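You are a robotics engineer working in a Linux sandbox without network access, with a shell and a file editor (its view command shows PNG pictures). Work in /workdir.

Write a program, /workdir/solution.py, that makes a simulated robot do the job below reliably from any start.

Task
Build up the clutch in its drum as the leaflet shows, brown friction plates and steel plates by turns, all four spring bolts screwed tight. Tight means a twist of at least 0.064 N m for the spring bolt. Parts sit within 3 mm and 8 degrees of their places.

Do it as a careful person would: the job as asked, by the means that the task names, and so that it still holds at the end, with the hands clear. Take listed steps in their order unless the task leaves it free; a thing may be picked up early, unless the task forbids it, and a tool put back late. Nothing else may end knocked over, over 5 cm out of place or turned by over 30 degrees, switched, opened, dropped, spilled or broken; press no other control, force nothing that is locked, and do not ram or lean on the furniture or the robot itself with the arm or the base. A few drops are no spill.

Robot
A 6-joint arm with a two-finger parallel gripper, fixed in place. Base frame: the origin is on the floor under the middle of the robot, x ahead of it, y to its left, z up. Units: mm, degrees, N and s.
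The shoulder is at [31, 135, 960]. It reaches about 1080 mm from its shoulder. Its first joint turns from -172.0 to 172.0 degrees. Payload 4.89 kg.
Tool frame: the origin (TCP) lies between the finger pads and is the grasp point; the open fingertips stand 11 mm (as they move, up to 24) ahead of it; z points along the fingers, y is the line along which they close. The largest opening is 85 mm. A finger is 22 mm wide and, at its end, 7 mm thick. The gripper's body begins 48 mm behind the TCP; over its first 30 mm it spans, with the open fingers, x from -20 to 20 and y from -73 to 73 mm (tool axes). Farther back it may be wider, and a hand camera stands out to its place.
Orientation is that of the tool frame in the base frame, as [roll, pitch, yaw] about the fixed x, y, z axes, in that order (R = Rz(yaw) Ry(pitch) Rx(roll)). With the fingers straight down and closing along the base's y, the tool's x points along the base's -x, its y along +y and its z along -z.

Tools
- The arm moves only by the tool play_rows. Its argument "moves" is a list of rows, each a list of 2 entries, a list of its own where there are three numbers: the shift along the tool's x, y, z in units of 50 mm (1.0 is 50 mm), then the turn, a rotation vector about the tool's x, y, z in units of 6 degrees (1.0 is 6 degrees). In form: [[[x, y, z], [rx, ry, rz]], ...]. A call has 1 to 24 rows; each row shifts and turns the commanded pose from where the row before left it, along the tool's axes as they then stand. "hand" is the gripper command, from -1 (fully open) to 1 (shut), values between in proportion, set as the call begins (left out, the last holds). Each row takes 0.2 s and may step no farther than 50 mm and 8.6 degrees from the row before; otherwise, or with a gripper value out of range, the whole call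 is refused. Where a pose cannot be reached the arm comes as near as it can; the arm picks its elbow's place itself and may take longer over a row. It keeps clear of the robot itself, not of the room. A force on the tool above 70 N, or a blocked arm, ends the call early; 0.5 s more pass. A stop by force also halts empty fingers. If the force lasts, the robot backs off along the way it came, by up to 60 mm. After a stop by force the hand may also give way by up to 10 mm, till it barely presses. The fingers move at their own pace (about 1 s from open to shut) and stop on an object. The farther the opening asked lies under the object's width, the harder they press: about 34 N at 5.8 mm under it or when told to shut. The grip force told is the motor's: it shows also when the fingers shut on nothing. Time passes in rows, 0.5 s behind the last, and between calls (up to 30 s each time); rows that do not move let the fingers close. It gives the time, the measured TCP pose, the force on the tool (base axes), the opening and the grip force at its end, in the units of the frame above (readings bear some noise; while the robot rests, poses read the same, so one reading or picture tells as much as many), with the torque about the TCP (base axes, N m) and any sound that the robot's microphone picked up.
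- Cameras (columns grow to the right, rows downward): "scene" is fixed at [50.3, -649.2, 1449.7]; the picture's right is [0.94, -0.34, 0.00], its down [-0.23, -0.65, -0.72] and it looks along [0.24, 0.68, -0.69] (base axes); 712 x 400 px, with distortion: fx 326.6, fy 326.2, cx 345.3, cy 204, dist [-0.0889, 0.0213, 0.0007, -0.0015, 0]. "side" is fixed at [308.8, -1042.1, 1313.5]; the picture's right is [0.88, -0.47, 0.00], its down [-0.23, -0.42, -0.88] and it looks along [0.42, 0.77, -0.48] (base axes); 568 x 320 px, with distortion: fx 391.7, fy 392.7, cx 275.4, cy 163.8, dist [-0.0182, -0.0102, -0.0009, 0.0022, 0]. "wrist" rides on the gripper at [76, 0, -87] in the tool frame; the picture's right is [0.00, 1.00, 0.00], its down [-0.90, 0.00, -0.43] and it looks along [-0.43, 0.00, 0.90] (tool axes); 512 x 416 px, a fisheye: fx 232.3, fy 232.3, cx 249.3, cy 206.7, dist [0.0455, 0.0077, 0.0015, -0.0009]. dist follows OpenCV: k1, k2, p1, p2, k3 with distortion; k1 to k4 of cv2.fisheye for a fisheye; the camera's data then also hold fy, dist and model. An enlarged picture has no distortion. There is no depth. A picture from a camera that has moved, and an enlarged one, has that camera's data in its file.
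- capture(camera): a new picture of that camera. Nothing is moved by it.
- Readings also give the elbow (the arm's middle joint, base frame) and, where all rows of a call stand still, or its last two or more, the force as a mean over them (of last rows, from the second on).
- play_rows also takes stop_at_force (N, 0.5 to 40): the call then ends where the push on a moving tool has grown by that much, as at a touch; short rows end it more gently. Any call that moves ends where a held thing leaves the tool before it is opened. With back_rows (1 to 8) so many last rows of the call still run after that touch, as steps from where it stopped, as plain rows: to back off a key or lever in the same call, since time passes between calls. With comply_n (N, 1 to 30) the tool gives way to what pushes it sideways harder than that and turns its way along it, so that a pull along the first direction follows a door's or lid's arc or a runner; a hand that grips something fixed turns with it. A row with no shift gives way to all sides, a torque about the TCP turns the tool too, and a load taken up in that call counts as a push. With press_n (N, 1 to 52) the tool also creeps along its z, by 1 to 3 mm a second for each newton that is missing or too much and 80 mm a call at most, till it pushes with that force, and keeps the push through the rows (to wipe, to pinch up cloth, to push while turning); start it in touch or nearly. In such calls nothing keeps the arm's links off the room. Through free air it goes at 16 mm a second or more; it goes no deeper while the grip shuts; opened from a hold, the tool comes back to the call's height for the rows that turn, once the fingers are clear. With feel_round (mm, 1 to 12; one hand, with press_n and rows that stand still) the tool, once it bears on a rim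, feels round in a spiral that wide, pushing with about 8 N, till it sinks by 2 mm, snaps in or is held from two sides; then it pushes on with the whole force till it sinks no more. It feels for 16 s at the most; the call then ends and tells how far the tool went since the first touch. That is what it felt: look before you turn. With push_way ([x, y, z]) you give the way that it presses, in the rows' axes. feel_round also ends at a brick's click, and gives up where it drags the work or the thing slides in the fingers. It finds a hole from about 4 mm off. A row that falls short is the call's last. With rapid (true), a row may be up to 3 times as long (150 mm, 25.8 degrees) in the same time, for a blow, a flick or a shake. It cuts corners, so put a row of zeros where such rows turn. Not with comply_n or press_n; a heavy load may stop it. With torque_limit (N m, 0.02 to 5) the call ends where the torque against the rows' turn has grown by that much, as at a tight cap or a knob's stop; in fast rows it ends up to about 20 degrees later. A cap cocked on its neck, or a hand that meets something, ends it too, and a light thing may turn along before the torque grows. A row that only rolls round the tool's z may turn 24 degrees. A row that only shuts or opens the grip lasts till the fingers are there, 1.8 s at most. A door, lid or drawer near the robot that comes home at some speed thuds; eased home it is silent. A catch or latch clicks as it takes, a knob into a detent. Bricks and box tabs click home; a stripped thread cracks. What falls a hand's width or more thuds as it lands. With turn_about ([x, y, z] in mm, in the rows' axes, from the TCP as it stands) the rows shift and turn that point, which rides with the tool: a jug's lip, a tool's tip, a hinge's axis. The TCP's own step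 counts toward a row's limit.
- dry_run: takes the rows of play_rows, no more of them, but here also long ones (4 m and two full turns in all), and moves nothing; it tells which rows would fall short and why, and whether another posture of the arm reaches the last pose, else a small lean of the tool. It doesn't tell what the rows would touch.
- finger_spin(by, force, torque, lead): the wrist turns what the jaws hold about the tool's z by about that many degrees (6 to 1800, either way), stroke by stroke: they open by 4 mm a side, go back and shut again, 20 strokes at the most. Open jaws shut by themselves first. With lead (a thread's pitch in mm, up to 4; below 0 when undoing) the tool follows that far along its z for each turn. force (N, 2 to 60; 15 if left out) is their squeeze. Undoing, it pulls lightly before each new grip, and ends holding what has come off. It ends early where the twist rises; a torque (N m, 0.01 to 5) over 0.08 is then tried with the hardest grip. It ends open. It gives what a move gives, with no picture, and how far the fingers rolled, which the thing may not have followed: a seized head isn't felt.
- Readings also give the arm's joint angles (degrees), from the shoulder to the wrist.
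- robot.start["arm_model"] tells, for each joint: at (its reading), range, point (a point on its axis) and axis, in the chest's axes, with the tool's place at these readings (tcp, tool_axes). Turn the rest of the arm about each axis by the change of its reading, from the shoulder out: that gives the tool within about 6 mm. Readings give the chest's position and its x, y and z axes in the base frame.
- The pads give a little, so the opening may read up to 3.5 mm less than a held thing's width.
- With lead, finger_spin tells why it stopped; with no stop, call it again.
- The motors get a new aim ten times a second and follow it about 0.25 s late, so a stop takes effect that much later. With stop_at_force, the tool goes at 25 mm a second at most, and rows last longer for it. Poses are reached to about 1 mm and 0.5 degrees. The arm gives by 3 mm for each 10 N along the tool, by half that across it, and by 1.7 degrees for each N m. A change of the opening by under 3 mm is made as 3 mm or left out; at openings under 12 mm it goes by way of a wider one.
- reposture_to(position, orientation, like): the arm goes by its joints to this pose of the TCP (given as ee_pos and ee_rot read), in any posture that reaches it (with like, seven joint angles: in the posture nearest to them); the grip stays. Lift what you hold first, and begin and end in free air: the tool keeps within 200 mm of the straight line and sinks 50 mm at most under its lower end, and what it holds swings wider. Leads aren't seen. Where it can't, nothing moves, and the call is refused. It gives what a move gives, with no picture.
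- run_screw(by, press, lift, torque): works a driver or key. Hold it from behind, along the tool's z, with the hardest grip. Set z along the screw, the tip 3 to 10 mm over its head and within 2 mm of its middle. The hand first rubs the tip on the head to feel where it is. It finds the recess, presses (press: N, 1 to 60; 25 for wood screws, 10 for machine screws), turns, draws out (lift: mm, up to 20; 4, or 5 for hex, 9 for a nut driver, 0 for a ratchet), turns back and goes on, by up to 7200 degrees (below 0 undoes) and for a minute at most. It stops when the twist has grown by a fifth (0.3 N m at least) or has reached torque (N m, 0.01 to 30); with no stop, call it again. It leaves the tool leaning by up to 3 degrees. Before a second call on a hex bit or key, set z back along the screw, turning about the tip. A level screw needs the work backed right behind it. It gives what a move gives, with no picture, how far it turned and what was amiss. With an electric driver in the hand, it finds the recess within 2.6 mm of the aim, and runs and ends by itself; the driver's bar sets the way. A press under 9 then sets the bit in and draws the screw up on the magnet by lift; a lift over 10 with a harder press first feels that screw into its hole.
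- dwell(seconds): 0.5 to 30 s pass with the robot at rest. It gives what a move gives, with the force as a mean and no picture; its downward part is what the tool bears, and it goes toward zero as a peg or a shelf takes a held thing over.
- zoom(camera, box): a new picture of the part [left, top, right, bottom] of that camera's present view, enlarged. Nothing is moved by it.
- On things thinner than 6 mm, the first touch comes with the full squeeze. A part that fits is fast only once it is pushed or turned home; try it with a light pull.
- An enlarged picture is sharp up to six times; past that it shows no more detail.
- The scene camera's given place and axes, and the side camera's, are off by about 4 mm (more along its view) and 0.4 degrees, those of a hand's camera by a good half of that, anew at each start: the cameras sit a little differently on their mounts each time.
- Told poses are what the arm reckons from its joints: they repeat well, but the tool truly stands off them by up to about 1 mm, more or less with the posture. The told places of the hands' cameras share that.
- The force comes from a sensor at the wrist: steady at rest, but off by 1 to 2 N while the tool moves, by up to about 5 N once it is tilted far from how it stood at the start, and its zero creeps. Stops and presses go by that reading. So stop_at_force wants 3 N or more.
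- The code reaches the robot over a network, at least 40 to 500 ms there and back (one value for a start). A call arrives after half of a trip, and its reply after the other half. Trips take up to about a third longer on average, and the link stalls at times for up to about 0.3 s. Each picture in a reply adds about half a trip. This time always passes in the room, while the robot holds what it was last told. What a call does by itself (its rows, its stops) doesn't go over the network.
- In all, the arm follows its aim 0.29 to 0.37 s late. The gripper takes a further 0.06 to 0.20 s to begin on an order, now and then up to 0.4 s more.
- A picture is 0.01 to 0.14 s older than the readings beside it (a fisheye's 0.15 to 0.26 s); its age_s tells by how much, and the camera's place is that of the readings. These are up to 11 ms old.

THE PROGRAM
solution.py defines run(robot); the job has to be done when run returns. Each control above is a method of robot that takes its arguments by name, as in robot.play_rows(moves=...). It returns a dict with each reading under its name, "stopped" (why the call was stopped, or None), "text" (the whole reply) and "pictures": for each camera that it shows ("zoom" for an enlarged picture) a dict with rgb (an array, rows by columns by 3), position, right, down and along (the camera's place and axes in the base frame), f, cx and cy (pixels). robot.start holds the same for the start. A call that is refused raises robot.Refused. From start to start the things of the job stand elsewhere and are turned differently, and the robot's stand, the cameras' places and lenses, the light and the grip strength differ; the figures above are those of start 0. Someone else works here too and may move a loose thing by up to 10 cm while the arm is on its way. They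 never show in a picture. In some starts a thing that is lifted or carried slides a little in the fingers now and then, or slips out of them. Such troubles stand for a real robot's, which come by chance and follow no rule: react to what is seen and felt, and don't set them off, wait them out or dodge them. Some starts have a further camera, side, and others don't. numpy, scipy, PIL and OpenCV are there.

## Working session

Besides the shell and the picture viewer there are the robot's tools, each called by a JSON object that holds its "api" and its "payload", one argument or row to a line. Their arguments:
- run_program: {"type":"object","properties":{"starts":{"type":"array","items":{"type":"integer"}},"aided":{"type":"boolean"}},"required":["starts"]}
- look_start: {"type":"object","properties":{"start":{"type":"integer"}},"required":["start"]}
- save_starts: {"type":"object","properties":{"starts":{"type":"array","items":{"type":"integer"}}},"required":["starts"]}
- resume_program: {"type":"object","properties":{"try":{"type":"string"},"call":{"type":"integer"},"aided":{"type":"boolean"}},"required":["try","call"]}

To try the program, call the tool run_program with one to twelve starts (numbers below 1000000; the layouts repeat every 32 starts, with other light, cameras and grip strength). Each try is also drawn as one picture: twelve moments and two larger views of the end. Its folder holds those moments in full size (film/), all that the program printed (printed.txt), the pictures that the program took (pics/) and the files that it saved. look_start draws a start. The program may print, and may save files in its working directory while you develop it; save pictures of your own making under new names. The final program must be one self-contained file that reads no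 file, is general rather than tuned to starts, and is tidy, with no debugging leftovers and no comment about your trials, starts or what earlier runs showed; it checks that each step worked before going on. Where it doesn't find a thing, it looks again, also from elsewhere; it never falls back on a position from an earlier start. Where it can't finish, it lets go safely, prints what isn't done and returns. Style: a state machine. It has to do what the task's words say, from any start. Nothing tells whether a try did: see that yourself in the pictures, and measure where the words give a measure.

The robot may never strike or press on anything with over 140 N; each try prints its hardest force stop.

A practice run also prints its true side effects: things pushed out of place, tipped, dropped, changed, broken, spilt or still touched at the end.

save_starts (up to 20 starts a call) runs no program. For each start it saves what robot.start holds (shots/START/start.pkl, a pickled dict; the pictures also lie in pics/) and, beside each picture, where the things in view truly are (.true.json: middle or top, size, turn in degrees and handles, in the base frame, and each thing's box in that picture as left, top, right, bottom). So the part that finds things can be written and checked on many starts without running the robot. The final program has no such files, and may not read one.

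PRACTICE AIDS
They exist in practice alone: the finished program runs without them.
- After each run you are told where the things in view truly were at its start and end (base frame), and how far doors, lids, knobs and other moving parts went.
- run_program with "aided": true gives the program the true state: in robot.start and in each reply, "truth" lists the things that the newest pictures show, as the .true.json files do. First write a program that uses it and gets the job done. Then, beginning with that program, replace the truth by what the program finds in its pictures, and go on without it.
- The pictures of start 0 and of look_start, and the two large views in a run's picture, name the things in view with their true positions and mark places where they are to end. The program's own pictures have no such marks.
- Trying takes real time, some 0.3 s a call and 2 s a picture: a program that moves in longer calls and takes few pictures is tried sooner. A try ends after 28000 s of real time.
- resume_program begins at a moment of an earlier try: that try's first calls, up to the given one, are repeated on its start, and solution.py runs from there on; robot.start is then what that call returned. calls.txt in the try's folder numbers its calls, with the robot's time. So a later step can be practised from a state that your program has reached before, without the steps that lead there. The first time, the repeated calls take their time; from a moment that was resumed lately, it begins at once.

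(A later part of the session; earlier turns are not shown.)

```bash
cd /workdir; cat src/d_vision.py src/e_bench.py
```

```text
# ------------------------------------------------------------------- seeing

def camera_pose(picture):
    axes = Rotation.from_matrix(np.array([picture['right'], picture['down'], picture['along']]).T)
    return Pose(picture['position'], axes.as_matrix())


class Camera:
    """The wrist camera.  `error` is its true pose relative to the told one, `grey` its colour cast."""

    def __init__(self, arm):
        self.arm = arm
        picture = arm.robot.start['pictures']['wrist']
        self.lens = {key: picture[key] for key in ('f', 'cx', 'cy', 'dist')}
        self.size = np.array(picture['rgb'].shape[1::-1])
        self.mount = arm.pose.inv @ camera_pose(picture)
        self.error = Pose()
        self.grey = np.ones(3, np.float32)

    def look(self, centre, radius):
        """An enlarged picture that shows a ball round the centre."""
        middle = (self.arm.pose @ self.mount).inv(centre)
        rim = middle + arc(radius, 0, 16)[:, :3] @ swing(UP, unit(middle)).T
        off = np.arctan2(np.hypot(rim[:, 0], rim[:, 1]), rim[:, 2])
        off = off * (1 + sum(k * off ** (2 * i + 2) for i, k in enumerate(self.lens['dist'])))
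        pixels = unit(rim[:, :2]) * off[:, None] * self.lens['f'] + [self.lens['cx'], self.lens['cy']]
        low = np.clip(pixels.min(0), 0, self.size - 40)
        high = np.clip(pixels.max(0), low + 30, self.size)
        reply = self.arm.robot.zoom(camera='wrist', box=[int(v) for v in (*low, *high)])
        return View(reply['pictures']['zoom'], self, self.arm.opening, centre)

    def calibrate(self, drum, views):
        """Learns its error and colour cast from views of the empty drum; returns the drum's pose and how well it fits."""
        spread, points = [8, 8, 8, 2, 3, 3, 3, 0.4, 0.4, 0.4], DRUM.edges[::20, :3]
        singly = [identify(DRUM, drum(DRUM.middle), [view], [drum.R], 6, 10)[0] for view in views]
        pixels = np.array([view.pixels(pose(points)) for view, pose in zip(views, singly)])

        def model(x):
            return drum.varied([*x[:3], 0, 0, x[3]]), self.error.varied(x[4:])

        def residuals(x):
            pose, error = model(x)
            return ([view.pixels(pose(points), view.told @ error) for view in views] - pixels).ravel()
        drum, self.error = model(solve(residuals, np.zeros(len(spread)), spread, 8))
        x, share = adjust(DRUM, [visible_edges(DRUM, drum, view) for view in views], views, model, spread, 1.0)
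        drum, self.error = model(x)
        metal = drum(DRUM.skin[DRUM.skin[:, 2] > DRUM_FLOOR - 0.1][::10])
        colours = np.vstack([view.sample(view.image, view.pixels(metal))[view.shows(metal)] for view in views])
        colours = colours[(colours.max(1) < 240) & (colours.min(1) > 50)]
        self.grey = np.median(colours / colours.mean(1, keepdims=True), 0)
        return drum, share


class View:
    """One enlarged picture and the place that it was taken from."""

    def __init__(self, picture, camera, opening, centre):
        self.camera, self.centre = camera, np.array(centre, float)
        self.told = camera_pose(picture)
        self.tool = self.told @ camera.mount.inv
        self.hand = hand_shape(round(opening))
        self.f, self.middle = picture['f'], np.array([picture['cx'], picture['cy']])
        self.image = cv2.GaussianBlur(picture['rgb'].astype(np.float32), (0, 0), 0.8)
        self.frame = (cv2.blur(self.image.max(2), (9, 9)) > 6).astype(np.uint8)
        self.frame[:6] = self.frame[-6:] = self.frame[:, :6] = self.frame[:, -6:] = 0
        self.clear = self.without([(self.hand, self.tool)], self.frame, 3)
        self.fields = {}

    @property
    def eye(self):
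        return self.told @ self.camera.error

    def pixels(self, points, eye=None):
        q = (eye or self.eye).inv(points)
        return self.f * q[..., :2] / np.maximum(q[..., 2:], 8.0) + self.middle

    def on_plane(self, p, z):
        """Where the line of sight through a point meets a level plane."""
        sight = p - self.eye.p
        return p + sight * (z - p[2]) / min(sight[2], -1.0)

    def grain(self, p):
        """Size of a pixel at a place."""
        return max(self.eye.inv(p)[2], 8.0) / self.f

    def without(self, things, mask, margin):
        """The mask with the pixels taken out that these things cover."""
        mask = mask.copy()
        for shape, pose in things:
            for lump in shape.lumps:
                outline = cv2.convexHull(self.pixels(pose(lump)).round().astype(np.int32))
                cv2.fillConvexPoly(mask, outline, 0)
        return cv2.erode(mask, np.ones((2 * margin + 1,) * 2, np.uint8))

    @staticmethod
    def sample(image, pixels, smooth=True):
        pixels = np.asarray(pixels, np.float32)
        flat = pixels.reshape(-1, pixels.shape[-2], 2)
        values = cv2.remap(image, flat, None, cv2.INTER_LINEAR if smooth else cv2.INTER_NEAREST)
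        return values.reshape(pixels.shape[:-1] + image.shape[2:])

    def shows(self, points):
        """Which points are in the picture and not behind the hand."""
        points = np.atleast_2d(points)
        pixels = self.pixels(points)
        shown = self.sample(self.clear, pixels, False) > 0
        close = ~shown & (self.sample(self.frame, pixels, False) > 0) & (self.tool.inv(points)[:, 2] < 45)
        if close.any():
            shown[close] = ~self.hand.hides(self.tool.inv(points[close]), self.tool.inv(self.eye.p))
        return shown

    def laid_on(self, places, image, mask):
        """An image and its mask as they fall on a grid of places."""
        pixels = self.pixels(places)
        blur = 0.45 * apart(places[0, 0], places[0, 1]) / self.grain(self.centre)
        image = cv2.GaussianBlur(image, (0, 0), blur) if blur > 0.6 else image
        return self.sample(image, pixels), self.sample(mask, pixels, False)

    def blue(self):
        """Bright where the springs' colour is, with the gaps between their coils filled."""
        image = self.image / self.camera.grey
        blue = 2.5 * np.minimum(cv2.GaussianBlur(image[..., 2] - image[..., 1], (0, 0), 0.7), 42)
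        size = 2 * int(1.4 / self.grain(self.centre)) + 3
        return cv2.morphologyEx(blue, cv2.MORPH_CLOSE, cv2.getStructuringElement(cv2.MORPH_ELLIPSE, (size, size)))

    def bronze(self):
        """Bright where the washer's colour is, in light and shade alike."""
        red, _, blue = np.moveaxis(self.image / self.camera.grey, 2, 0)
        return cv2.GaussianBlur(260 * (red - blue) / (red + blue + 16), (0, 0), 0.7)

    def image_for(self, shape):
        return self.blue if shape is SPRING else self.bronze if shape is WASHER else self.image

    def agreement(self, shape, places, directions, blur):
        """How well edges of the picture run along the given ones, from -1 to 1 for each."""
        key = (isinstance(shape, Sleeve) and shape, round(max(1.0, blur / self.grain(self.centre))))
        if key not in self.fields:
            self.fields[key] = edge_field(self.image_for(shape), self.frame, key[1])
        pixels = self.pixels(places)
        along = unit(self.pixels(places[:1] + directions) - pixels[:1])
        field = self.sample(self.fields[key], pixels)
        return -field[..., 0] * (along[..., 0] ** 2 - along[..., 1] ** 2) - field[..., 1] * 2 * along[..., 0] * along[..., 1]

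    def match(self, shape, edges, reach, eye=None):
        """For each edge point the picture's edge within reach: pixel, normal, found."""
        pixels = self.pixels(edges[:, :3], eye)
        along = unit(self.pixels(edges[:, :3] + 0.2 * edges[:, 3:6], eye) - pixels)
        normal = np.c_[along[:, 1], -along[:, 0]]
        offsets = np.arange(-reach - 1, reach + 1.01, 0.5)
        track = pixels[:, None] + normal[:, None] * offsets[:, None]
        before, middle, after = (np.atleast_3d(self.sample(self.image_for(shape), track + k * along[:, None]))
                                 for k in (-1.5, 0, 1.5))
        profile = (before + middle + after) / 3
        change = profile[:, 2:] - profile[:, :-2]
        slope = np.linalg.norm(change, axis=2)
        lengthwise = np.linalg.norm(after - before, axis=2)[:, 2:-2] / 3
        inner = slope[:, 1:-1]
        peaks = (inner >= slope[:, :-2]) & (inner >= slope[:, 2:]) & (inner > 4) & (lengthwise < 0.6 * inner)
        peaks &= edges[:, 6:] * change[:, 1:-1].sum(2) <= 0
        merit = peaks * np.sqrt(inner) * np.exp(-(offsets[2:-2] / reach) ** 2)
        rows, best = np.arange(len(edges)), merit.argmax(1)
        a, b, c = (slope[rows, best + k] for k in range(3))
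        offset = offsets[best + 2] + 0.25 * (a - c) / np.minimum(a - 2 * b + c, -1e-6)
        return pixels + normal * offset[:, None], normal, merit.max(1) > 0


def edge_field(image, mask, blur):
    """Edge direction (as a doubled angle) times a strength that levels off at 1."""
    image = cv2.GaussianBlur(image, (0, 0), blur)
    gx, gy = (np.atleast_3d(cv2.Sobel(image, -1, *order, scale=np.hypot(blur, 1) / 8)) for order in ((1, 0), (0, 1)))
    xx, yy, xy = (gx * gx).sum(2), (gy * gy).sum(2), (gx * gy).sum(2)
    half = 40 if image.ndim == 3 else 100
    return np.dstack([xx - yy, 2 * xy]) * (mask / (xx + yy + half))[..., None].astype(np.float32)


def tint_field(image, mask, tint):
    """The direction in which a tint grows, times a strength that levels off at 1."""
    amount = cv2.GaussianBlur(np.log(image + 10) @ np.float32(tint), (0, 0), 1.0)
    slope = np.dstack([cv2.Sobel(amount, -1, *order, scale=1 / 8) for order in ((1, 0), (0, 1))])
    return slope * (mask / np.sqrt((slope ** 2).sum(2) + 0.04 ** 2))[..., None].astype(np.float32)


def visible_edges(shape, pose, view, others=()):
    """A thing's edge points (own axes) that nothing hides; a spring's don't show against another spring either."""
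    edges = shape.seen_from(pose.inv(view.eye.p))
    points = pose(edges[:, :3])
    shown = view.shows(points)
    for other, place in others:
        beyond = (points - view.eye.p) * (shape is other is SPRING)
        shown &= ~other.hides(place.inv(points + beyond), place.inv(view.eye.p))
    return edges[shown]


def solve(residuals, x, spread, scale):
    """One robust Gauss-Newton step; x is expected to lie within `spread` of zero."""
    r = residuals(x)
    slopes = np.stack([(residuals(x + 1e-3 * e) - r) / 1e-3 for e in np.eye(len(x))], 1)
    prior, step = 1 / np.square(spread), np.zeros(len(x))
    for _ in range(6):
        weights = 1 / (1 + ((r + slopes @ step) / scale) ** 2) ** 2
        step = -np.linalg.solve(slopes.T @ (slopes * weights[:, None]) + np.diag(prior), slopes.T @ (weights * r) + prior * x)
    return x + step


def adjust(shape, edges, views, model, spread, slack):
    """Finds the numbers with which `model` lays the edges on the pictures.

    The model turns them into the thing's pose and the camera's error.  Returns
    the numbers and the share of the edge points that were found.
    """
    x = np.zeros(len(spread))
    seen = [(view, e, view.grain(model(x)[0](shape.middle))) for view, e in zip(views, edges) if len(e)]
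    fine = 0.5 if isinstance(shape, Sleeve) else 0.25
    for length in [*np.geomspace(max(slack, 0.5), 0.5, 3 + int(slack > 1.5) + 2 * int(slack > 3)), 0.5]:
        pose, error = model(x)
        reaches = [max(2.0, max(length, 2 * fine) / grain) for _, _, grain in seen]
        matches = [view.match(shape, placed(e, pose), reach, view.told @ error) for (view, e, _), reach in zip(seen, reaches)]

        def residuals(x):
            pose, error = model(x)
            return np.concatenate([((view.pixels(pose(e[:, :3]), view.told @ error) - pixels) * normal).sum(1)[found] / max(1, fine / grain)
                                   for (view, e, grain), (pixels, normal, found) in zip(seen, matches)])
        x = solve(residuals, x, spread, max(0.7, np.mean(reaches) / 3))
    return x, float((abs(residuals(x)) < 1.0).sum() / sum(len(e) for e in edges))


def fit(shape, guess, views, spread, slack=2.0, others=(), axes=None):
    """Fits a thing's pose; returns it with the share of its visible edges that were found.

    `spread` tells how far it may be shifted and turned from the guess, in its own axes or the given ones.
    """
    edges = [visible_edges(shape, guess, view, others) for view in views]
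    if sum(len(e) for e in edges) < max(12, 0.1 * len(shape.edges)):
        return guess, 0.0
    middle = Pose(guess(shape.middle), guess.R if axes is None else axes)
    from_middle = middle.inv @ guess

    def model(x):
        return middle.varied(x) @ from_middle, views[0].camera.error
    x, share = adjust(shape, edges, views, model, spread, slack)
    return model(x)[0], share


def search(shape, turns, places, views, blur, others=()):
    """For each orientation the place of the thing's middle that suits the pictures best; the best pose first."""
    centre, found = places.mean(0), []
    for R in turns:
        pose = Pose(centre - R @ shape.middle, R)
        scores, count = np.zeros(len(places)), 10
        for view in views:
            edges = placed(visible_edges(shape, pose, view, others), pose)
            if len(edges):
                scores += view.agreement(shape, edges[:, :3] + (places - centre)[:, None], edges[:, 3:6], blur).sum(1)
                count += len(edges)
        found.append((scores.max() / count, pose.shifted(places[scores.argmax()] - centre)))
    return sorted(found, key=lambda item: -item[0])


def sightings(shape, views, centre, half, yaws, count):
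    """Where a thing's outline shows best, with its underside on the level of the centre: (score, pose)."""
    outline, lift = shape.outline, UP * shape.outline[0, 2]
    radius = np.linalg.norm(outline[:, :2], axis=1).max()
    grain = float(np.clip(radius / 28, 1.2, 3.0))
    places = centre + lift + grid(half + radius, grain)
    field, cover = 0, 0
    for view in views:
        image, clear = view.laid_on(places, view.image, view.clear)
        clear = cv2.erode(clear, np.ones((5, 5), np.uint8))
        field = field + (tint_field(image, clear, shape.tint) if shape.tint else edge_field(image, clear, 1.0))
        cover = cover + clear
    field = field / np.maximum(cover, 1)[..., None].astype(np.float32)
    size, scores = int(radius / grain) + 2, []
    for yaw in yaws:
        edges = placed(outline, level((0, 0, 0), yaw))
        columns, rows = (edges[:, :2] / grain + size).round().astype(int).T
        x, y = edges[:, 3], edges[:, 4]
        weights = np.c_[-y, x] if shape.tint else np.c_[y * y - x * x, -2 * x * y]
        kernel = np.zeros((2 * size + 1, 2 * size + 1, 2), np.float32)
        np.add.at(kernel, (rows, columns), weights / len(edges))
        scores.append(sum(cv2.filter2D(field[..., i], -1, kernel[..., i], borderType=cv2.BORDER_CONSTANT) for i in (0, 1)))
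    score, turned, found = np.max(scores, 0), np.argmax(scores, 0), []
    while len(found) < count and score.max() > 0.15:
        row, column = np.unravel_index(score.argmax(), score.shape)
        found.append((float(score.max()), level(places[row, column] - lift, yaws[turned[row, column]])))
        cv2.circle(score, (int(column), int(row)), int(0.3 * radius / grain), 0, -1)
    return found


def resting_turns(shape):
    """The orientations in which a thing is looked for."""
    spins = np.arange(0, shape.period, min(15.0, 220 / shape.radius)) if shape.period > 1 else [0]
    turns = []
    for tilt in shape.tilts:
        if tilt % 180 == 0:
            turns += [about_z(spin) @ turn([0, tilt, 0]) for spin in spins]
        else:
            turns += [about_z(way) @ turn([0, tilt, 0]) @ about_z(spin) for way in range(0, 360, 20) for spin in spins[::2]]
    return turns


def best_fit(shape, turns, places, views, step, spread, others=(), axes=None):
    """Searches and fits; a fit that rests on a small part of the thing's edges counts for less."""
    fits = []
    for _, pose in search(shape, turns, places, views, 0.6 * step, others)[:3]:
        pose, share = fit(shape, pose, views, spread, 1.5 * step, others, axes)
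        seen = max(len(visible_edges(shape, pose, view, others)) / len(shape.seen_from(pose.inv(view.eye.p))) for view in views)
        fits.append((pose, share * min(1.0, seen / 0.4)))
    return max(fits, key=lambda found: found[1])


def identify(shape, spot, views, turns, wide, deep, others=()):
    """The best fit of a thing whose middle is `wide` across and `deep` along the first view's sight of a spot."""
    step = float(np.clip(wide / 3, 1.0, 2.0))
    heights = spot[2] + grid(deep, 2.5 * step)[0, :, 0]
    places = np.vstack([views[0].on_plane(spot, z) + grid(wide, step).reshape(-1, 3) for z in heights])
    spread = [4, 4, 6, 15, 15, 15] if shape.radius < 17 else [4, 4, 6, 5, 5, 5]
    return best_fit(shape, turns, places, views, step, spread, others)

# ---------------------------------------------------------------- the bench

FOUND = {DRUM: 0.55, KIT: 0.45, RACK: 0.45, HUB: 0.5, PRESSURE: 0.58, FRICTION: 0.45, STEEL: 0.55,
         WASHER: 0.42, SPRING: 0.55, BOLT: 0.5}
SMALL = (WASHER, SPRING, BOLT)


class Thing:
    def __init__(self, shape, pose):
        self.shape, self.pose = shape, pose

    def __iter__(self):
        return iter((self.shape, self.pose))

    @property
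    def middle(self):
        return self.pose(self.shape.middle)

    @property
    def heights(self):
        return self.pose(self.shape.corners)[:, 2]


def at_rest(shape, pose):
    """A measured pose with the tilt at which the thing lies on a level top, if it is near that."""
    tilts, tolerance = {BOLT: (BOLT.tilts, 7), SPRING: ((90,), 7), WASHER: ((0,), 3)}.get(shape, ((0,), 1))
    tilt = min(tilts, key=lambda tilt: abs(tilt - pose.tilt))
    if abs(tilt - pose.tilt) > tolerance:
        return pose
    R = swing(pose.axis, about_z(bearing(pose.axis)) @ turn([0, tilt, 0]) @ UP) @ pose.R
    return Pose(pose(shape.middle) - R @ shape.middle, R)


def blobs(mask, places, least, most):
    """Middles of the patches of a mask whose area lies in a range, the largest first."""
    count, _, stats, middles = cv2.connectedComponentsWithStats(mask)
    areas = stats[:, cv2.CC_STAT_AREA] * apart(places[0, 0], places[0, 1]) ** 2
    return [places[int(middles[i, 1]), int(middles[i, 0])] for i in np.argsort(-areas) if i and least < areas[i] < most]


def morphed(image, kind, size):
    return cv2.morphologyEx(image, kind, np.ones((size, size), np.uint8))


class Bench:
    """What is known of the things on the bench, and how they are found in pictures."""

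    def __init__(self, drum):
        self.drum = drum
        self.fixed = [drum, Thing(BASE, drum.pose)]
        self.loose, self.fitted = [], []
        self.not_there = []     # finds that a closer look did not bear out
        self.keep_out = Thing(KEEP_OUT, drum.pose @ Pose((150, 0, 0)))

    @property
    def top(self):
        return self.drum.pose.p[2]

    @property
    def things(self):
        return self.fixed + self.loose + self.fitted

    def near(self, p, distance, but=None):
        return [thing for thing in self.things if thing is not but and apart(thing.middle, p) < distance + thing.shape.radius]

    def known(self, shape):
        return [thing for thing in self.things if thing.shape is shape]

    def missing(self, shape):
        return {KIT: 1, RACK: 2}.get(shape, ORDER.count(shape)) - len(self.known(shape))

    def in_front(self, p, but=None):
        """The things that may hide something at a place."""
        return [thing for thing in self.near(p, 75, but) if thing.shape not in (RACK, BASE)]

    def lying_on(self, part):
        """The loose things that would be lifted along with a flat part."""
        if part.shape in (SPRING, BOLT):
            return []
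        radii = np.hypot(*part.shape.corners[:, :2].T)
        inner = radii.min() if part.shape in (WASHER, FRICTION, STEEL) else 0
        found = []
        for thing in self.loose:
            points = (part.pose.inv @ thing.pose)(thing.shape.skin)
            radius = np.hypot(*points[:, :2].T)
            over = points[(radius > inner + 1) & (radius < radii.max() + 2), 2]
            if thing is not part and len(over) > 5 and over.mean() > part.shape.outline[0, 2] - 0.5:
                found.append(thing)
        return found

    def spots(self, shape, views, centre, half):
        """Rough middles of what may be a thing of this shape, each with the views to judge it by and its turns."""
        if shape.outline is None:
            return [(spot, [view] + [v for v in views if v is not view], resting_turns(shape))
                    for view in views for spot in self.patches(shape, view, centre, half)]
        board = shape in (KIT, RACK)
        yaws = np.arange(0, 90, 200 / shape.radius) if board else [0]
        levels = [0] if board else [RAIL_TOP, 3] + [DRUM_TOP] * (apart(centre, self.drum.middle) < half + 60)
        found = [sighting for z in levels for sighting in sightings(shape, views, at_height(centre, self.top + z), half, yaws, 10)]
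        found.sort(key=lambda sighting: -sighting[0])
        return [(pose(shape.middle), views,
                 [about_z(pose.yaw + yaw) for yaw in range(0, shape.period, 90)] if board else resting_turns(shape))
                for score, pose in found if score > 0.25]

    def patches(self, shape, view, centre, half):
        """Blue patches for springs, patches of bright metal for bolts, that no known part accounts for."""
        places = at_height(centre, self.top + 20) + grid(half, 1.0)
        accounted = [SPRING] if shape is SPRING else [DRUM] + ORDER
        mask = view.without([thing for thing in self.near(centre, 1.5 * half) if thing.shape in accounted], view.clear, 2)
        image, mask = view.laid_on(places, view.image / view.camera.grey, mask)
        if shape is SPRING:
            blue = image[..., 2] - image[..., 1] > 0.22 * (image[..., 2] + 12)
            return blobs(morphed(blue * mask, cv2.MORPH_CLOSE, 5), places, 60, 2000)
        white = image.min(2)
        surround = morphed(morphed(cv2.medianBlur(white, 5), cv2.MORPH_CLOSE, 9), cv2.MORPH_OPEN, 31)
        metal = (white > 1.2 * surround + 8) & (white > 0.8 * image.max(2))
        return blobs(morphed(metal * mask, cv2.MORPH_CLOSE, 7), places, 20, 700)[:8]

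    def taken(self, shape, p):
        """Whether a known thing is where the middle of a thing of this shape would be."""
        if shape in SMALL:
            return any(np.linalg.norm(thing.middle - p) < 13 for thing in self.things if thing.shape in SMALL)
        return any(np.linalg.norm((thing.middle - p) * [1, 1, 0.3]) < 10 for thing in self.things if thing.shape not in SMALL)

    def discover(self, shape, views, centre, half):
        """Adds the things of this shape that the views show and that aren't known yet."""
        found, tried = [], []
        for spot, seen, turns in self.spots(shape, views, centre, half):
            if len(tried) >= 12 or sum(share > FOUND[shape] + 0.2 for share, _ in found) >= self.missing(shape):
                break
            if self.taken(shape, spot) or any(apart(spot, p) < 8 for p in tried + [thing.middle for _, thing in found]):
                continue
            rim = spot + arc(0.7 * shape.radius, 0, 12)[:, :3]
            seen = [view for view in seen if view.shows(rim).mean() > (0.8 if shape in SMALL + (KIT,) else 0.4)]
            if len(seen) < (2 if shape.outline is None else 1):
                continue
            if shape.outline is not None:
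                seen.sort(key=lambda view: view.grain(spot) / view.shows(rim).mean() ** 2)
            tried.append(spot)
            wide, deep = (7, 18) if shape.outline is None else (5, 10)
            pose, share = identify(shape, spot, seen[:3], turns, wide, deep, self.in_front(spot))
            thing = Thing(shape, pose)
            log('identify', spot, thing, share, len(seen))
            doubts = sum(old.shape is shape and apart(old.middle, thing.middle) < 8 for old in self.not_there)
            if share > FOUND[shape] + 0.12 * max(0, doubts - 1) and thing.heights.min() > self.top - 5:
                found.append((share, thing))
        for _, thing in sorted(found, key=lambda item: -item[0]):
            if self.missing(shape) > 0 and not self.taken(shape, thing.middle):
                (self.fixed if shape in (KIT, RACK) else self.loose).append(thing)
```

```bash
cd /workdir; cat src/f_grips.py
```

```text
# -------------------------------------------------------------------- grips

# The tilts at which a part may be set down, with what speaks against each.
SET_DOWN = {SPRING: ((0, 0), (0, 180), (12, 90)), BOLT: ((0, 54), (20, 114), (30, 0))}
MOST_LEAN = 58


class Grip:
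    """The tool's pose in a part's axes and the openings that go with it.

    `closing` turns the closing line about the part's axis and `lean` tips the
    tool about that line.  The point `height` up the part's axis comes to lie
    `across` from the middle of the pads and `overlap` behind the fingertips.
    On a flat ring the fingers reach `below` its underside; a grip that is
    `flush` takes it off a bare top, which the corners of the pads touch.
    """

    def __init__(self, cost, closing, lean, height, across, overlap, width, room, hold, below=None):
        self.cost, self.width, self.hold = cost, width, hold
        self.on_ring, self.flush = below is not None, bool(below == 0)
        self.inside = hold > width
        self.entry = width - room if self.inside else width + room
        self.release = width - 3.5 if self.inside else width + 6
        R = about_z(closing) @ turn([0, lean, 0]) @ HAND_DOWN
        self.tool = Pose(UP * height - R @ [across, 0, tip_lead(width) - overlap], R)

    def centred(self, pose):
        """A part's pose in the tool's axes once the fingers have brought it between them."""
        pinch = self.tool([0, 0, tip_lead(self.width) - 3])
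        R = pose.R if self.width > 30 else swing(pose.R @ self.tool.R[:, 1], [0.0, 1.0, 0.0]) @ pose.R
        return Pose(pose(pinch) * [1, 0, 1] - R @ pinch, R)


def rim_grips(shape, closings, leans, width, hold):
    """Grips on the inner or outer rim of a flat ring, with the lowest corner of the fingers below its underside."""
    middle = shape.height / 2
    for closing, lean in itertools.product(closings, leans):
        sine, cosine = abs(np.sin(np.radians(lean))), np.cos(np.radians(lean))
        for cost, below, room in [(0, 2.5 + 2 * sine, 9), (2, 2.0, 5)] + [(20, 0, 5)] * (abs(lean) >= 24):
            corner = min(11.0, (middle + below) / max(2 * sine, 1e-6))
            yield Grip(cost + abs(lean) / 5, closing, lean, middle, np.sign(lean) * (corner - 11),
                       (middle + below - corner * sine) / cosine, width, room, hold, below)


def wall_grips(shape, closings, leans, inner, outer):
    """Grips across the wall of a flat ring, with one finger inside it and one outside."""
    for side in (-1, 1):
        for grip in rim_grips(shape, closings, leans, outer - inner, 0):
            grip.cost += 10
            grip.tool = grip.tool @ Pose((0, side * (inner + outer) / 2, 0))
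            yield grip


def shaft_grips(closings, leans, height, width, hold, overlaps, cost=0.0):
    """Grips on something upright or round, from any of the given sides."""
    for closing, lean, (extra, overlap) in itertools.product(closings, leans, overlaps):
        for across, room in itertools.product((0, -5, 5), (9, 5)):
            awkward = min(abs(lean), 60) / 5 + 4 * (lean < -30) + abs(across) / 3 + (9 - room) / 2
            yield Grip(cost + extra + awkward, closing, lean, height, across, overlap, width, room, hold)


def lean_cost(tool):
    lean = between(-tool.axis, UP)
    return (lean / 14) ** 2 if lean <= MOST_LEAN else np.inf


def room_cost(room):
    return 2.5 * max(0.0, 3.5 - room) ** 2


def set_down_cost(shape, grip):
    """How awkward it is to set a part down from this grip, tipped about the closing line."""
    costs = []
    for (cost, tilt), side in itertools.product(SET_DOWN[shape], (-1, 1)):
        part = Pose(R=turn(side * tilt * grip.tool.R[:, 1]))
        tool = part @ grip.tool
        room = tool(hand_shape(round(grip.width)).corners)[:, 2].min() - part(shape.corners)[:, 2].min()
        costs.append(cost + lean_cost(tool) + room_cost(room) if room > 1.2 else np.inf)
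    return min(costs)


@functools.lru_cache(None)
def grips_for(shape, direct):
    """The grips on a part; with a direct one it can be put straight into the clutch."""
    def within(limit, step):
        return [lean * step for lean in range(-(limit // step), limit // step + 1)]
    every = range(0, 360, 10)
    if shape is WASHER:
        return list(rim_grips(shape, every, within(48, 8), 38, 30))
    if shape is FRICTION:
        by_wall = [] if direct else wall_grips(shape, range(0, 360, 30), within(56, 4), 44.3, 63.6)
        return [*rim_grips(shape, every, within(36 if direct else 44, 4), 73.3, 78), *by_wall]
    if shape is STEEL:
        by_wall = [] if direct else wall_grips(shape, range(0, 360, 30), within(56, 4), 40.4, 55)
        return [*rim_grips(shape, range(0, 360, 30), within(40 if direct else 44, 2), 66.8, 72), *by_wall]
    if shape is HUB:
        return list(shaft_grips(range(45, 360, 90), [0] if direct else within(24, 8), 40, 63.6, 0, [(0, 12), (4, 4)]))
    if shape is PRESSURE:
        grips = shaft_grips(range(0, 360, 90) if direct else every, [0] if direct else within(32, 4), 16, 20.8, 0, [(0, 8), (1, 5)])
        return [grip for grip in grips if not direct or abs(grip.tool.p[:2]).max() < 1]
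    if shape is SPRING:
        leans = within(56, 8) if direct else [lean for lean in within(120, 15) if abs(lean) >= 60]
        grips = list(shaft_grips(every, leans, 15 if direct else 11, 19, 13, [(0, 5.5), (3, 3), (8, 1.5)]))
        if not direct:
            for closing, room in itertools.product(every, (9, 5)):
                for end in (-90, 90):
                    grip = Grip(14 + (9 - room) / 2, 0, 0, 0, 0, 4, SPRING_LENGTH, room, 18)
                    grip.tool = Pose(shape.middle, about_z(closing) @ turn([end, 0, 0])) @ grip.tool
                    grips.append(grip)
        return grips
    by_flange = list(shaft_grips(every, within(40, 8) if direct else within(144, 6), SHANK + 1.25, 21, 0, [(0, 4.5), (3, 3)], 8))
    if not direct:
        for grip in by_flange:
            grip.cost += set_down_cost(shape, grip)
        return [grip for grip in by_flange if grip.cost < np.inf]
    by_head = [grip for closing in every
               for grip in shaft_grips([closing], within(12, 6), 20, HEAD_WIDTH, 0, [(0, 2.5), (3, 1.5)], abs(wrap(closing - 30, 60)) / 6)]
    return by_head + by_flange


class Surroundings:
    """The things round a place, as the hand might run into them."""

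    def __init__(self, arm, bench, p, but=None):
        self.arm, self.top = arm, bench.top
        points = np.vstack([thing.pose(thing.shape.skin) for thing in bench.near(p, 400, but) + [bench.keep_out]])
        self.tall = points[points[:, 2] > self.top + 22][::8]
        self.points = points[(np.hypot(*(points - p)[:, :2].T) < 190) & (points[:, 2] > self.top + 3)]

    def gap(self, shape, pose, flush=False):
        """About how much room a thing would have; if it is flush, apart from the top that it stands on."""
        corners = pose(shape.corners)
        low, high = corners.min(0) - [6, 6, -2.5 if flush else 6], corners.max(0) + 6
        near = ((self.points > low) & (self.points < high)).all(1)
        return min(corners[:, 2].min() - self.top + 6 * flush, shape.gap(pose.inv(self.points[near])))

    def room(self, tool, openings, flush=False):
        """About how much room the hand would have, with a margin for the camera and the wrist."""
        wrist = np.array(self.arm.posture(tool)[2])
        least = min(np.linalg.norm(self.tall[:, None] - wrist, axis=2).min(), wrist[:, 2].min() - self.top - RAIL_TOP) - 70
        least = min(least, self.gap(CAMERA_HOUSING, tool))
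        for opening in openings:
            if least > -2:
                least = min(least, self.gap(hand_shape(round(opening)), tool, flush))
        return least


def cheapest(options, room_of, least):
    """Of (cost, ...) options the cheapest, once a lack of room has been added to the cost."""
    best = (np.inf, None)
    for option in sorted(options, key=lambda option: option[0]):
        if option[0] >= best[0]:
            break
        room = room_of(option)
        if room >= least:
            best = min(best, (option[0] + room_cost(room), option), key=lambda item: item[0])
    return best


def posture_cost(arm, tool):
    """What speaks against a tool pose; infinite where the arm can't take it or lift from it."""
    if not arm.reaches(tool.raised(25)):
        return np.inf
    roll = abs(arm.posture(tool)[1])
    return lean_cost(tool) + roll / 90 + max(0.0, roll - 155) / 4


def plan_grip(arm, bench, part, direct, least, tried):
    """The best grip on a part as it lies, unlike the tool poses that were tried before: (cost, grip), or (inf, None)."""
    surroundings = Surroundings(arm, bench, part.middle, but=part)
    upright = part.pose.inv.R @ UP
    options = []
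    for grip in grips_for(part.shape, direct):
        if grip.tool.axis @ upright < -0.55:
            tool = part.pose @ grip.tool
            repeats = sum(apart(tool.p, old.p) < 25 and abs(tool.R[:, 1] @ old.R[:, 1]) > 0.93 for old in tried)
            options.append((grip.cost + 5 * repeats + posture_cost(arm, tool), grip, tool))

    def room_of(option):
        _, grip, tool = option
        return surroundings.room(tool, (grip.entry, grip.width), grip.flush)
    cost, option = cheapest(options, room_of, least)
    return cost, option and option[1]


def plan_release(arm, surroundings, grip, in_hand, seats):
    """Of (cost, pose) seats for the held part the one that the hand gets to best: (cost, pose)."""
    options = [(cost + posture_cost(arm, seat @ in_hand.inv), seat) for cost, seat in seats]

    def room_of(option):
        return surroundings.room((option[1] @ in_hand.inv).raised(4 * grip.on_ring), (grip.release, grip.width))
    cost, option = cheapest(options, room_of, 0.3)
    return cost, option and option[1]
```

```bash
cd /workdir; sed -n 1,330p src/g_job.py
```

```text
# ------------------------------------------------------------------ the job

TIGHT = 0.11
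THREAD_PITCH = 1.0
SCREWED_DOWN = 1.3      # how far over its place a tight bolt may be seen
BOLT_REST = 5.8         # how far over its place a bolt stands before it is turned
REACH_ALONG = 440       # how far to either side of the drum the hand goes to look
TRIES = 12
UPRIGHT = [about_z(spin) for spin in range(0, BOLT.period, 15)]


def log(*items):
    pass


class GiveUp(Exception):
    """The job can't be finished."""


class Job:
    """The state machine: each state is a method that returns the next one."""

    def __init__(self, robot):
        self.robot = robot
        self.arm = Arm(robot)
        self.camera = Camera(self.arm)
        self.bench = None
        self.part = None        # the thing that is being moved
        self.aside = False      # whether it is only being moved out of the way, or to a better place
        self.grip = None
        self.in_hand = None     # its pose in the tool's axes, while it is held
        self.seat = None        # the pose in which it is to be let go
        self.wanted = None      # the shape that is being looked for
        self.clues = {}         # for each shape the places where one went missing
        self.shifted = []       # things that have been put aside
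        self.bare_top = []      # places where the hub has stood
        self.tight = False      # whether the twist on the last bolt rose
        self.tried = []         # tool poses of the grips that were tried in this step
        self.tries = 0

    def work(self, state):
        try:
            while state:
                state = state()
        except (GiveUp, self.robot.Refused) as reason:
            self.give_up(reason)

    def count_try(self, failure):
        self.tries += 1
        if self.tries > TRIES:
            raise GiveUp(failure)

    def give_up(self, reason):
        log('GiveUp:', reason)
        left = ORDER[len(self.bench.fitted):] if self.bench else ORDER
        print(f'Not finished: {reason}. Still to be fitted: {", ".join(shape.name for shape in left) or "nothing"}.')
        with contextlib.suppress(GiveUp, self.robot.Refused):
            if self.in_hand:
                self.put_aside()
            self.arm.move(self.arm.drawn_in(self.arm.aim.raised(80)))
            self.arm.set_hand(FULL_OPENING)

    # -- moving and looking

    def lowest(self, tool):
        """Height of the lowest point of the hand and its load."""
        things = [Thing(hand_shape(round(self.arm.opening)), tool), Thing(CAMERA_HOUSING, tool)]
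        if self.in_hand:
            things.append(Thing(self.part.shape, tool @ self.in_hand))
        return min(thing.heights.min() for thing in things)

    def travel(self, goal):
        """Goes to a pose over everything that stands on the way; tells whether the load came along."""
        arm = self.arm
        for margin in (12, 70):
            ends = (arm.aim, goal)
            if self.bench:
                way = [arm.drawn_in(pose) for pose in [arm.aim] + arm.line_to(arm.aim, goal, 60)]
                passed = {thing for pose in way for thing in self.bench.near(pose.p, 110)}
                clear = margin + max([self.bench.top + 40] + [thing.heights.max() for thing in passed])
                height = clear + max(pose.p[2] - self.lowest(pose) for pose in way)
                ends = [arm.drawn_in(pose.raised(max(0.0, height - pose.p[2]))) for pose in ends]
            if not arm.move(*ends, goal, settle=True):
                return True
            if arm.lost_load and self.in_hand:
                return False
            arm.rest()
        raise GiveUp('the way is blocked')

    def pointing_at(self, p, distance, yaw=0.0):
        """The pose nearest to upright from which the tool points at a place; yaw counts from straight outward."""
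        out = self.arm.outward(p)
        for lean in range(0, 46, 2):
            back = turn(-lean * heading(out + 90)) @ UP
            pose = Pose(p + distance * back, hand_down(out + yaw, back))
            if self.arm.reaches(pose, 8):
                break
        return self.arm.drawn_in(pose)

    def view_from(self, pose, centre, radius):
        if self.bench:
            highest = max([self.bench.top] + [thing.heights.max() for thing in self.bench.near(pose.p, 110)])
            pose = self.arm.drawn_in(pose.raised(max(0.0, highest + 10 - self.lowest(pose))))
        self.travel(pose)
        return self.camera.look(centre, radius)

    def yaw_of(self, tool):
        """A tool's yaw, counted from straight outward."""
        return wrap(Pose(R=tool.R @ HAND_DOWN).yaw - self.arm.outward(tool.p))

    def look_into_drum(self, z, radius, distance=75):
        """Two views of the clutch, the first from the side on which the camera is."""
        centre = at_height(self.bench.drum.pose.p, max(z, self.bench.top + DRUM_TOP))
        yaw = float(np.clip(self.yaw_of(self.arm.aim), -100, 100))
        self.arm.set_hand(60)
        return [self.view_from(self.pointing_at(centre, distance, way), centre, radius) for way in (yaw, yaw - np.copysign(100, yaw))]

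    def scan(self, p, distance=160, radius=125, turned=0):
        """Looks round a place from two sides for all that is missing."""
        yaws = sorted((turned - 70, turned + 70), key=lambda yaw: abs(self.yaw_of(self.arm.aim) - yaw))
        views = [self.view_from(self.pointing_at(p, distance, yaw), p, radius) for yaw in yaws]
        for shape in (HUB, PRESSURE, FRICTION, STEEL, WASHER, SPRING, BOLT, KIT):
            if self.bench.missing(shape) > 0:
                self.bench.discover(shape, views, p, radius)

    def lose_sight_of(self, *places):
        """Notes where the part may be, so that it is looked for there first."""
        self.wanted = self.part.shape
        self.clues[self.wanted] = list(places) + self.clues.get(self.wanted, [])[:2]
        return self.search

    # -- the clutch so far

    @property
    def step(self):
        return ORDER[len(self.bench.fitted)]

    @property
    def clutch(self):
        return [self.bench.drum] + self.bench.fitted

    def final_pose(self, shape):
        """Where the next part belongs."""
        bench = self.bench
        drum, stack = bench.drum.pose, [thing.shape for thing in bench.fitted]
        if shape in (WASHER, HUB):
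            return drum.raised(DRUM_FLOOR + WASHER.height * (shape is HUB))
        hub = bench.fitted[1].pose
        plates = HUB_FLANGE + sum(plate.height for plate in stack if plate in (FRICTION, STEEL))
        if shape in (SPRING, BOLT):
            z = plates + PRESSURE.outline[0, 2] if shape is SPRING else POST_TOP - SHANK
            return level(hub(POSTS[stack.count(shape)] + UP * z))
        return level(at_height(drum.p if shape is FRICTION else hub.p, hub.p[2] + plates), drum.yaw if shape is FRICTION else hub.yaw)

    def accept(self, pose, views):
        """Counts the part as fitted.  The hub has play on its shaft, so its turn is measured anew."""
        bench = self.bench
        self.part.pose, self.tries, self.tried = pose, 0, []
        bench.fitted.append(self.part)
        if len(bench.fitted) > 2:
            hub = bench.fitted[1]
            seen, share = fit(HUB, hub.pose, views, [0.2, 0.2, 0.05, 0.05, 0.05, 3], 2.0, [t for t in self.clutch if t is not hub])
            log('hub', seen.yaw, share)
            if share > 0.45:
                hub.pose = level(hub.pose.p, seen.yaw)
        return self.choose

    def seats(self):
        """The poses, with their costs, in which the held part may be let go in the clutch."""
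        shape = self.part.shape
        final = self.final_pose(shape)
        tips = (final @ self.in_hand.inv)(hand_shape(round(self.grip.width - 3.5)).corners)[:, 2].min()
        rises = [(0, 0.0)]
        if self.grip.inside:
            rises = [(0, self.bench.fitted[1].pose.p[2] + HUB_WALL_TOP + 0.6 - tips)]
        elif shape is WASHER:
            rises = [(0, SHAFT_TOP - WASHER.height - DRUM_FLOOR)]
        elif shape is PRESSURE:
            rises = [(0, 0.0), (25, 18.0)]
        elif shape is SPRING:
            rises = [(0, 0.5), (3, 8.0), (6, 15.0)]
        elif shape is BOLT:
            rises = [(0, BOLT_REST)]
        step = shape.period if shape in (HUB, FRICTION, STEEL, PRESSURE) else 10
        return [(cost, level(final.p + UP * rise, final.yaw + yaw)) for cost, rise in rises for yaw in range(0, 360, step)]

    def places_aside(self, part):
        """Free places for a part, as (cost, point on the surface)."""
        bench, small = self.bench, part.shape in SMALL
        places = [p + [x, y, 0] for p in self.bare_top for x, y in ((0, 0), (20, 0), (0, 20), (0, -20))[:4 if small else 1]]
        for rack in bench.known(RACK):
            if part.shape is WASHER:
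                spots = itertools.product((-52, 52), (-100, 0, 100), (RAIL_TOP,))
            else:
                spots = [(0, y, BOARD_TOP) for y in (-100, 0, 100)] if small else itertools.product((-80, 80), (-75, 75), (RAIL_TOP,))
            places += [rack.pose(spot) for spot in spots]
        reach = np.hypot(*part.shape.corners[:, :2].T).max() + (25 if small else 3)
        others = np.vstack([thing.pose(thing.shape.skin[::5]) for thing in bench.things if thing is not part and thing.shape is not RACK])
        handy = 800 if small else 900
        return [(apart(p, part.middle) / 100 + max(0.0, apart(p, self.arm.shoulder) - handy) / 10, p) for p in places
                if np.hypot(*(others - p)[:, :2].T).min() > reach and apart(p, part.middle) > (10 if small else 110)]

    def seats_aside(self, p):
        """Poses in which the held part lies steady at a place, the handier for the next grip the cheaper."""
        shape, across = self.part.shape, self.arm.outward(p) + 90
        closing = bearing(self.in_hand.R[1]) - 90
        seats = []
        for cost, tilt in SET_DOWN.get(shape, ((0, 0),)):
            for way, spin in itertools.product(range(0, 360, 30), (0, 180) if tilt % 180 else (0,)):
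                R = about_z(across + way) @ turn([0, tilt, 0]) @ about_z(spin - closing)
                if shape is SPRING and abs(self.in_hand.R[1, 2]) > 0.7:
                    R = R @ about_z(closing - bearing(self.in_hand.R[2]))
                origin = at_height(p - R @ shape.middle, p[2] - (shape.corners @ R[2]).min())
                seats.append((cost + abs(wrap(way, 180)) / 8 * (tilt % 180 > 0), Pose(origin, R)))
        return seats

    # -- states: getting to know the bench

    def find_drum(self):
        self.count_try('the drum could not be measured')
        self.arm.set_hand(FULL_OPENING)
        for distance, way in itertools.product((780, 600), (-12, -42, 18, -72, 48, 78)):
            centre = self.arm.shoulder + distance * heading(way) - UP * 210
            view = self.view_from(self.pointing_at(centre, 320), centre, 270)
            found = [sighting for rise in range(-80, 81, 20)
                     for sighting in sightings(DRUM, [view], view.on_plane(centre, centre[2] + rise), 230, range(0, 90, 3), 1)]
            for _, base in sorted(found, key=lambda sighting: -sighting[0])[:2]:
                pose, share = identify(DRUM, base(DRUM.middle), [view], [base.R], 12, 40)
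                log('drum', way, pose, share)
                if share > FOUND[DRUM]:
                    out = self.arm.outward(pose.p)
                    self.bench = Bench(Thing(DRUM, level(pose.p, out + wrap(pose.yaw - out, 90))))
                    return self.calibrate
        raise GiveUp('the drum was not found')

    def calibrate(self):
        """Measures the drum and the camera's seat on the hand, from four sides and by a touch."""
        arm, drum = self.arm, self.bench.drum
        centre = drum.pose(UP * DRUM_TOP)
        views = [self.view_from(self.pointing_at(centre, 90, yaw), drum.middle + UP * 15, 85) for yaw in (-110, -35, 40, 115)]
        drum.pose, share = self.camera.calibrate(drum.pose, views)
        log('calibrated', drum, self.camera.error, share)
        if share < FOUND[DRUM]:
            self.camera.error = Pose()
            return self.find_drum

        arm.set_hand(45)
        touch = Pose(drum.pose(UP * (DRUM_FLOOR + tip_lead(arm.opening))), hand_down(drum.pose.yaw))
        arm.move(self.pointing_at(touch.p, 70), touch.raised(14))
        felt = arm.move(touch.raised(-14), step=2, stop_at_force=4)
        rise = arm.pose.p[2] - touch.p[2]
        arm.move(self.pointing_at(centre, 90))
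        if not felt or abs(rise) > 9:
            return self.find_drum
        self.camera.error = self.camera.error.shifted(self.camera.mount.R.T @ UP * -rise)
        self.bench, self.tries = Bench(Thing(DRUM, drum.pose.raised(rise))), 0
        log('touch', rise, self.bench.drum, self.camera.error, self.camera.grey)
        arm.set_hand(FULL_OPENING)
        return self.survey

    def survey(self):
        """Finds the large things from high up, then the small ones round the drum."""
        bench = self.bench
        frame = bench.drum.pose.raised(RAIL_TOP)
        stations = [frame([-70, y, 0]) for y in (REACH_ALONG, 230, 0, -230, -REACH_ALONG)]
        views = [self.view_from(self.pointing_at(p, 300), p, 215) for p in stations]
        for shape in (HUB, PRESSURE, FRICTION, STEEL, RACK):
            bench.discover(shape, views, frame([-70, 0, 0]), 520)
        for x, y in ((-165, -70), (-20, -130), (-150, -190), (-130, 70), (-20, 130)):
            if any(bench.missing(shape) for shape in SMALL + (KIT,)):
                self.scan(frame([x, y, 0]))
        log('survey', {shape.name: bench.missing(shape) for shape in FOUND if shape is not DRUM and bench.missing(shape)})
        self.wanted = next((shape for shape in ORDER if bench.missing(shape)), None)
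        return self.search if self.wanted else self.choose

    def search(self):
        """Looks for a part: where it went missing, near its like, and all over the bench once it is needed."""
        bench, shape = self.bench, self.wanted
        frame = bench.drum.pose.raised(RAIL_TOP)
        missing = bench.missing(shape)
        needed = shape is self.step and missing == ORDER[len(bench.fitted):].count(shape)
        kin = [thing.middle for thing in bench.loose + bench.fixed if thing.shape in ((KIT,) if shape in SMALL else (PRESSURE, shape))]
        clues = [frame(np.clip(frame.inv(p), [-400, -REACH_ALONG, 0], [60, REACH_ALONG, 0]))
                 for p in self.clues.get(shape) or kin[:1] or [frame([-165, 0, 0])]]
        distance, radius, rows, columns = (160, 125, 3, 8) if shape in SMALL else (200, 165, 2, 6)
        stations = [frame([x, y, 0]) for x in np.linspace(-200, 30, rows) for y in np.linspace(-REACH_ALONG, REACH_ALONG, columns)]
        stations.sort(key=lambda p: apart(p, clues[0]))
        self.arm.set_hand(FULL_OPENING)
        for turned in (0, 60) if needed else (0,):
            for p in clues + stations[:None if needed else 5]:
                self.scan(p, distance, radius, turned)
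                if bench.missing(shape) == missing and p is clues[-1] and shape in self.clues:
                    self.search_clutch(shape)
                if bench.missing(shape) < missing:
                    return self.choose
        if needed:
            raise GiveUp(f'no {shape.name} was found')
        return self.choose

    def search_clutch(self, shape):
        """Looks for a part that has fallen into the drum or onto the clutch."""
        bench = self.bench
        floor = max([bench.top + DRUM_FLOOR] + [thing.pose.p[2] + 4 for thing in bench.fitted if thing.shape not in SMALL])
        views = self.look_into_drum(floor, 90, 100)
        places = np.vstack([at_height(bench.drum.pose.p, floor + rise) + shape.middle + grid(63 if shape in SMALL else 30, 3).reshape(-1, 3)
                            for rise in range(-3, 40, 7)])
        for thing in bench.known(shape) * (shape in SMALL):
            places = places[np.linalg.norm(places - thing.middle, axis=1) > 16]
        pose, share = best_fit(shape, resting_turns(shape), places, views, 3.0, [4, 4, 6, 15, 15, 15], self.clutch)
        log('on clutch', Thing(shape, pose), share)
        if share > FOUND[shape] + 0.1 and pose(shape.middle)[2] > floor:
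            bench.loose.append(Thing(shape, pose))

    # -- states: fetching a part

    def choose(self):
        """Picks the part that is easiest to take for the next step, or else what has to be moved first."""
        bench = self.bench
        if len(bench.fitted) == len(ORDER):
            return self.finish
        self.count_try(f'the {self.step.name} could not be fitted')
        parts = [thing for thing in bench.loose if thing.shape is self.step]
        free = [part for part in parts if not bench.lying_on(part)]
        blocking = [thing for part in parts for thing in bench.lying_on(part) if not bench.lying_on(thing)]
        if not parts and self.step not in self.clues and self.step in (FRICTION, STEEL):
            blocking = [thing for thing in bench.loose if thing.shape is PRESSURE and thing not in self.shifted]
        neighbours = [thing for part in free for thing in bench.near(part.middle, 45, part) if thing in bench.loose]
        for things, aside, least in ((free, False, 0.8), (blocking, True, 0.8), (free, True, 0.8), (neighbours, True, 0.8),
                                     (parts, False, -1.5), (parts + blocking, True, -1.5)):
```

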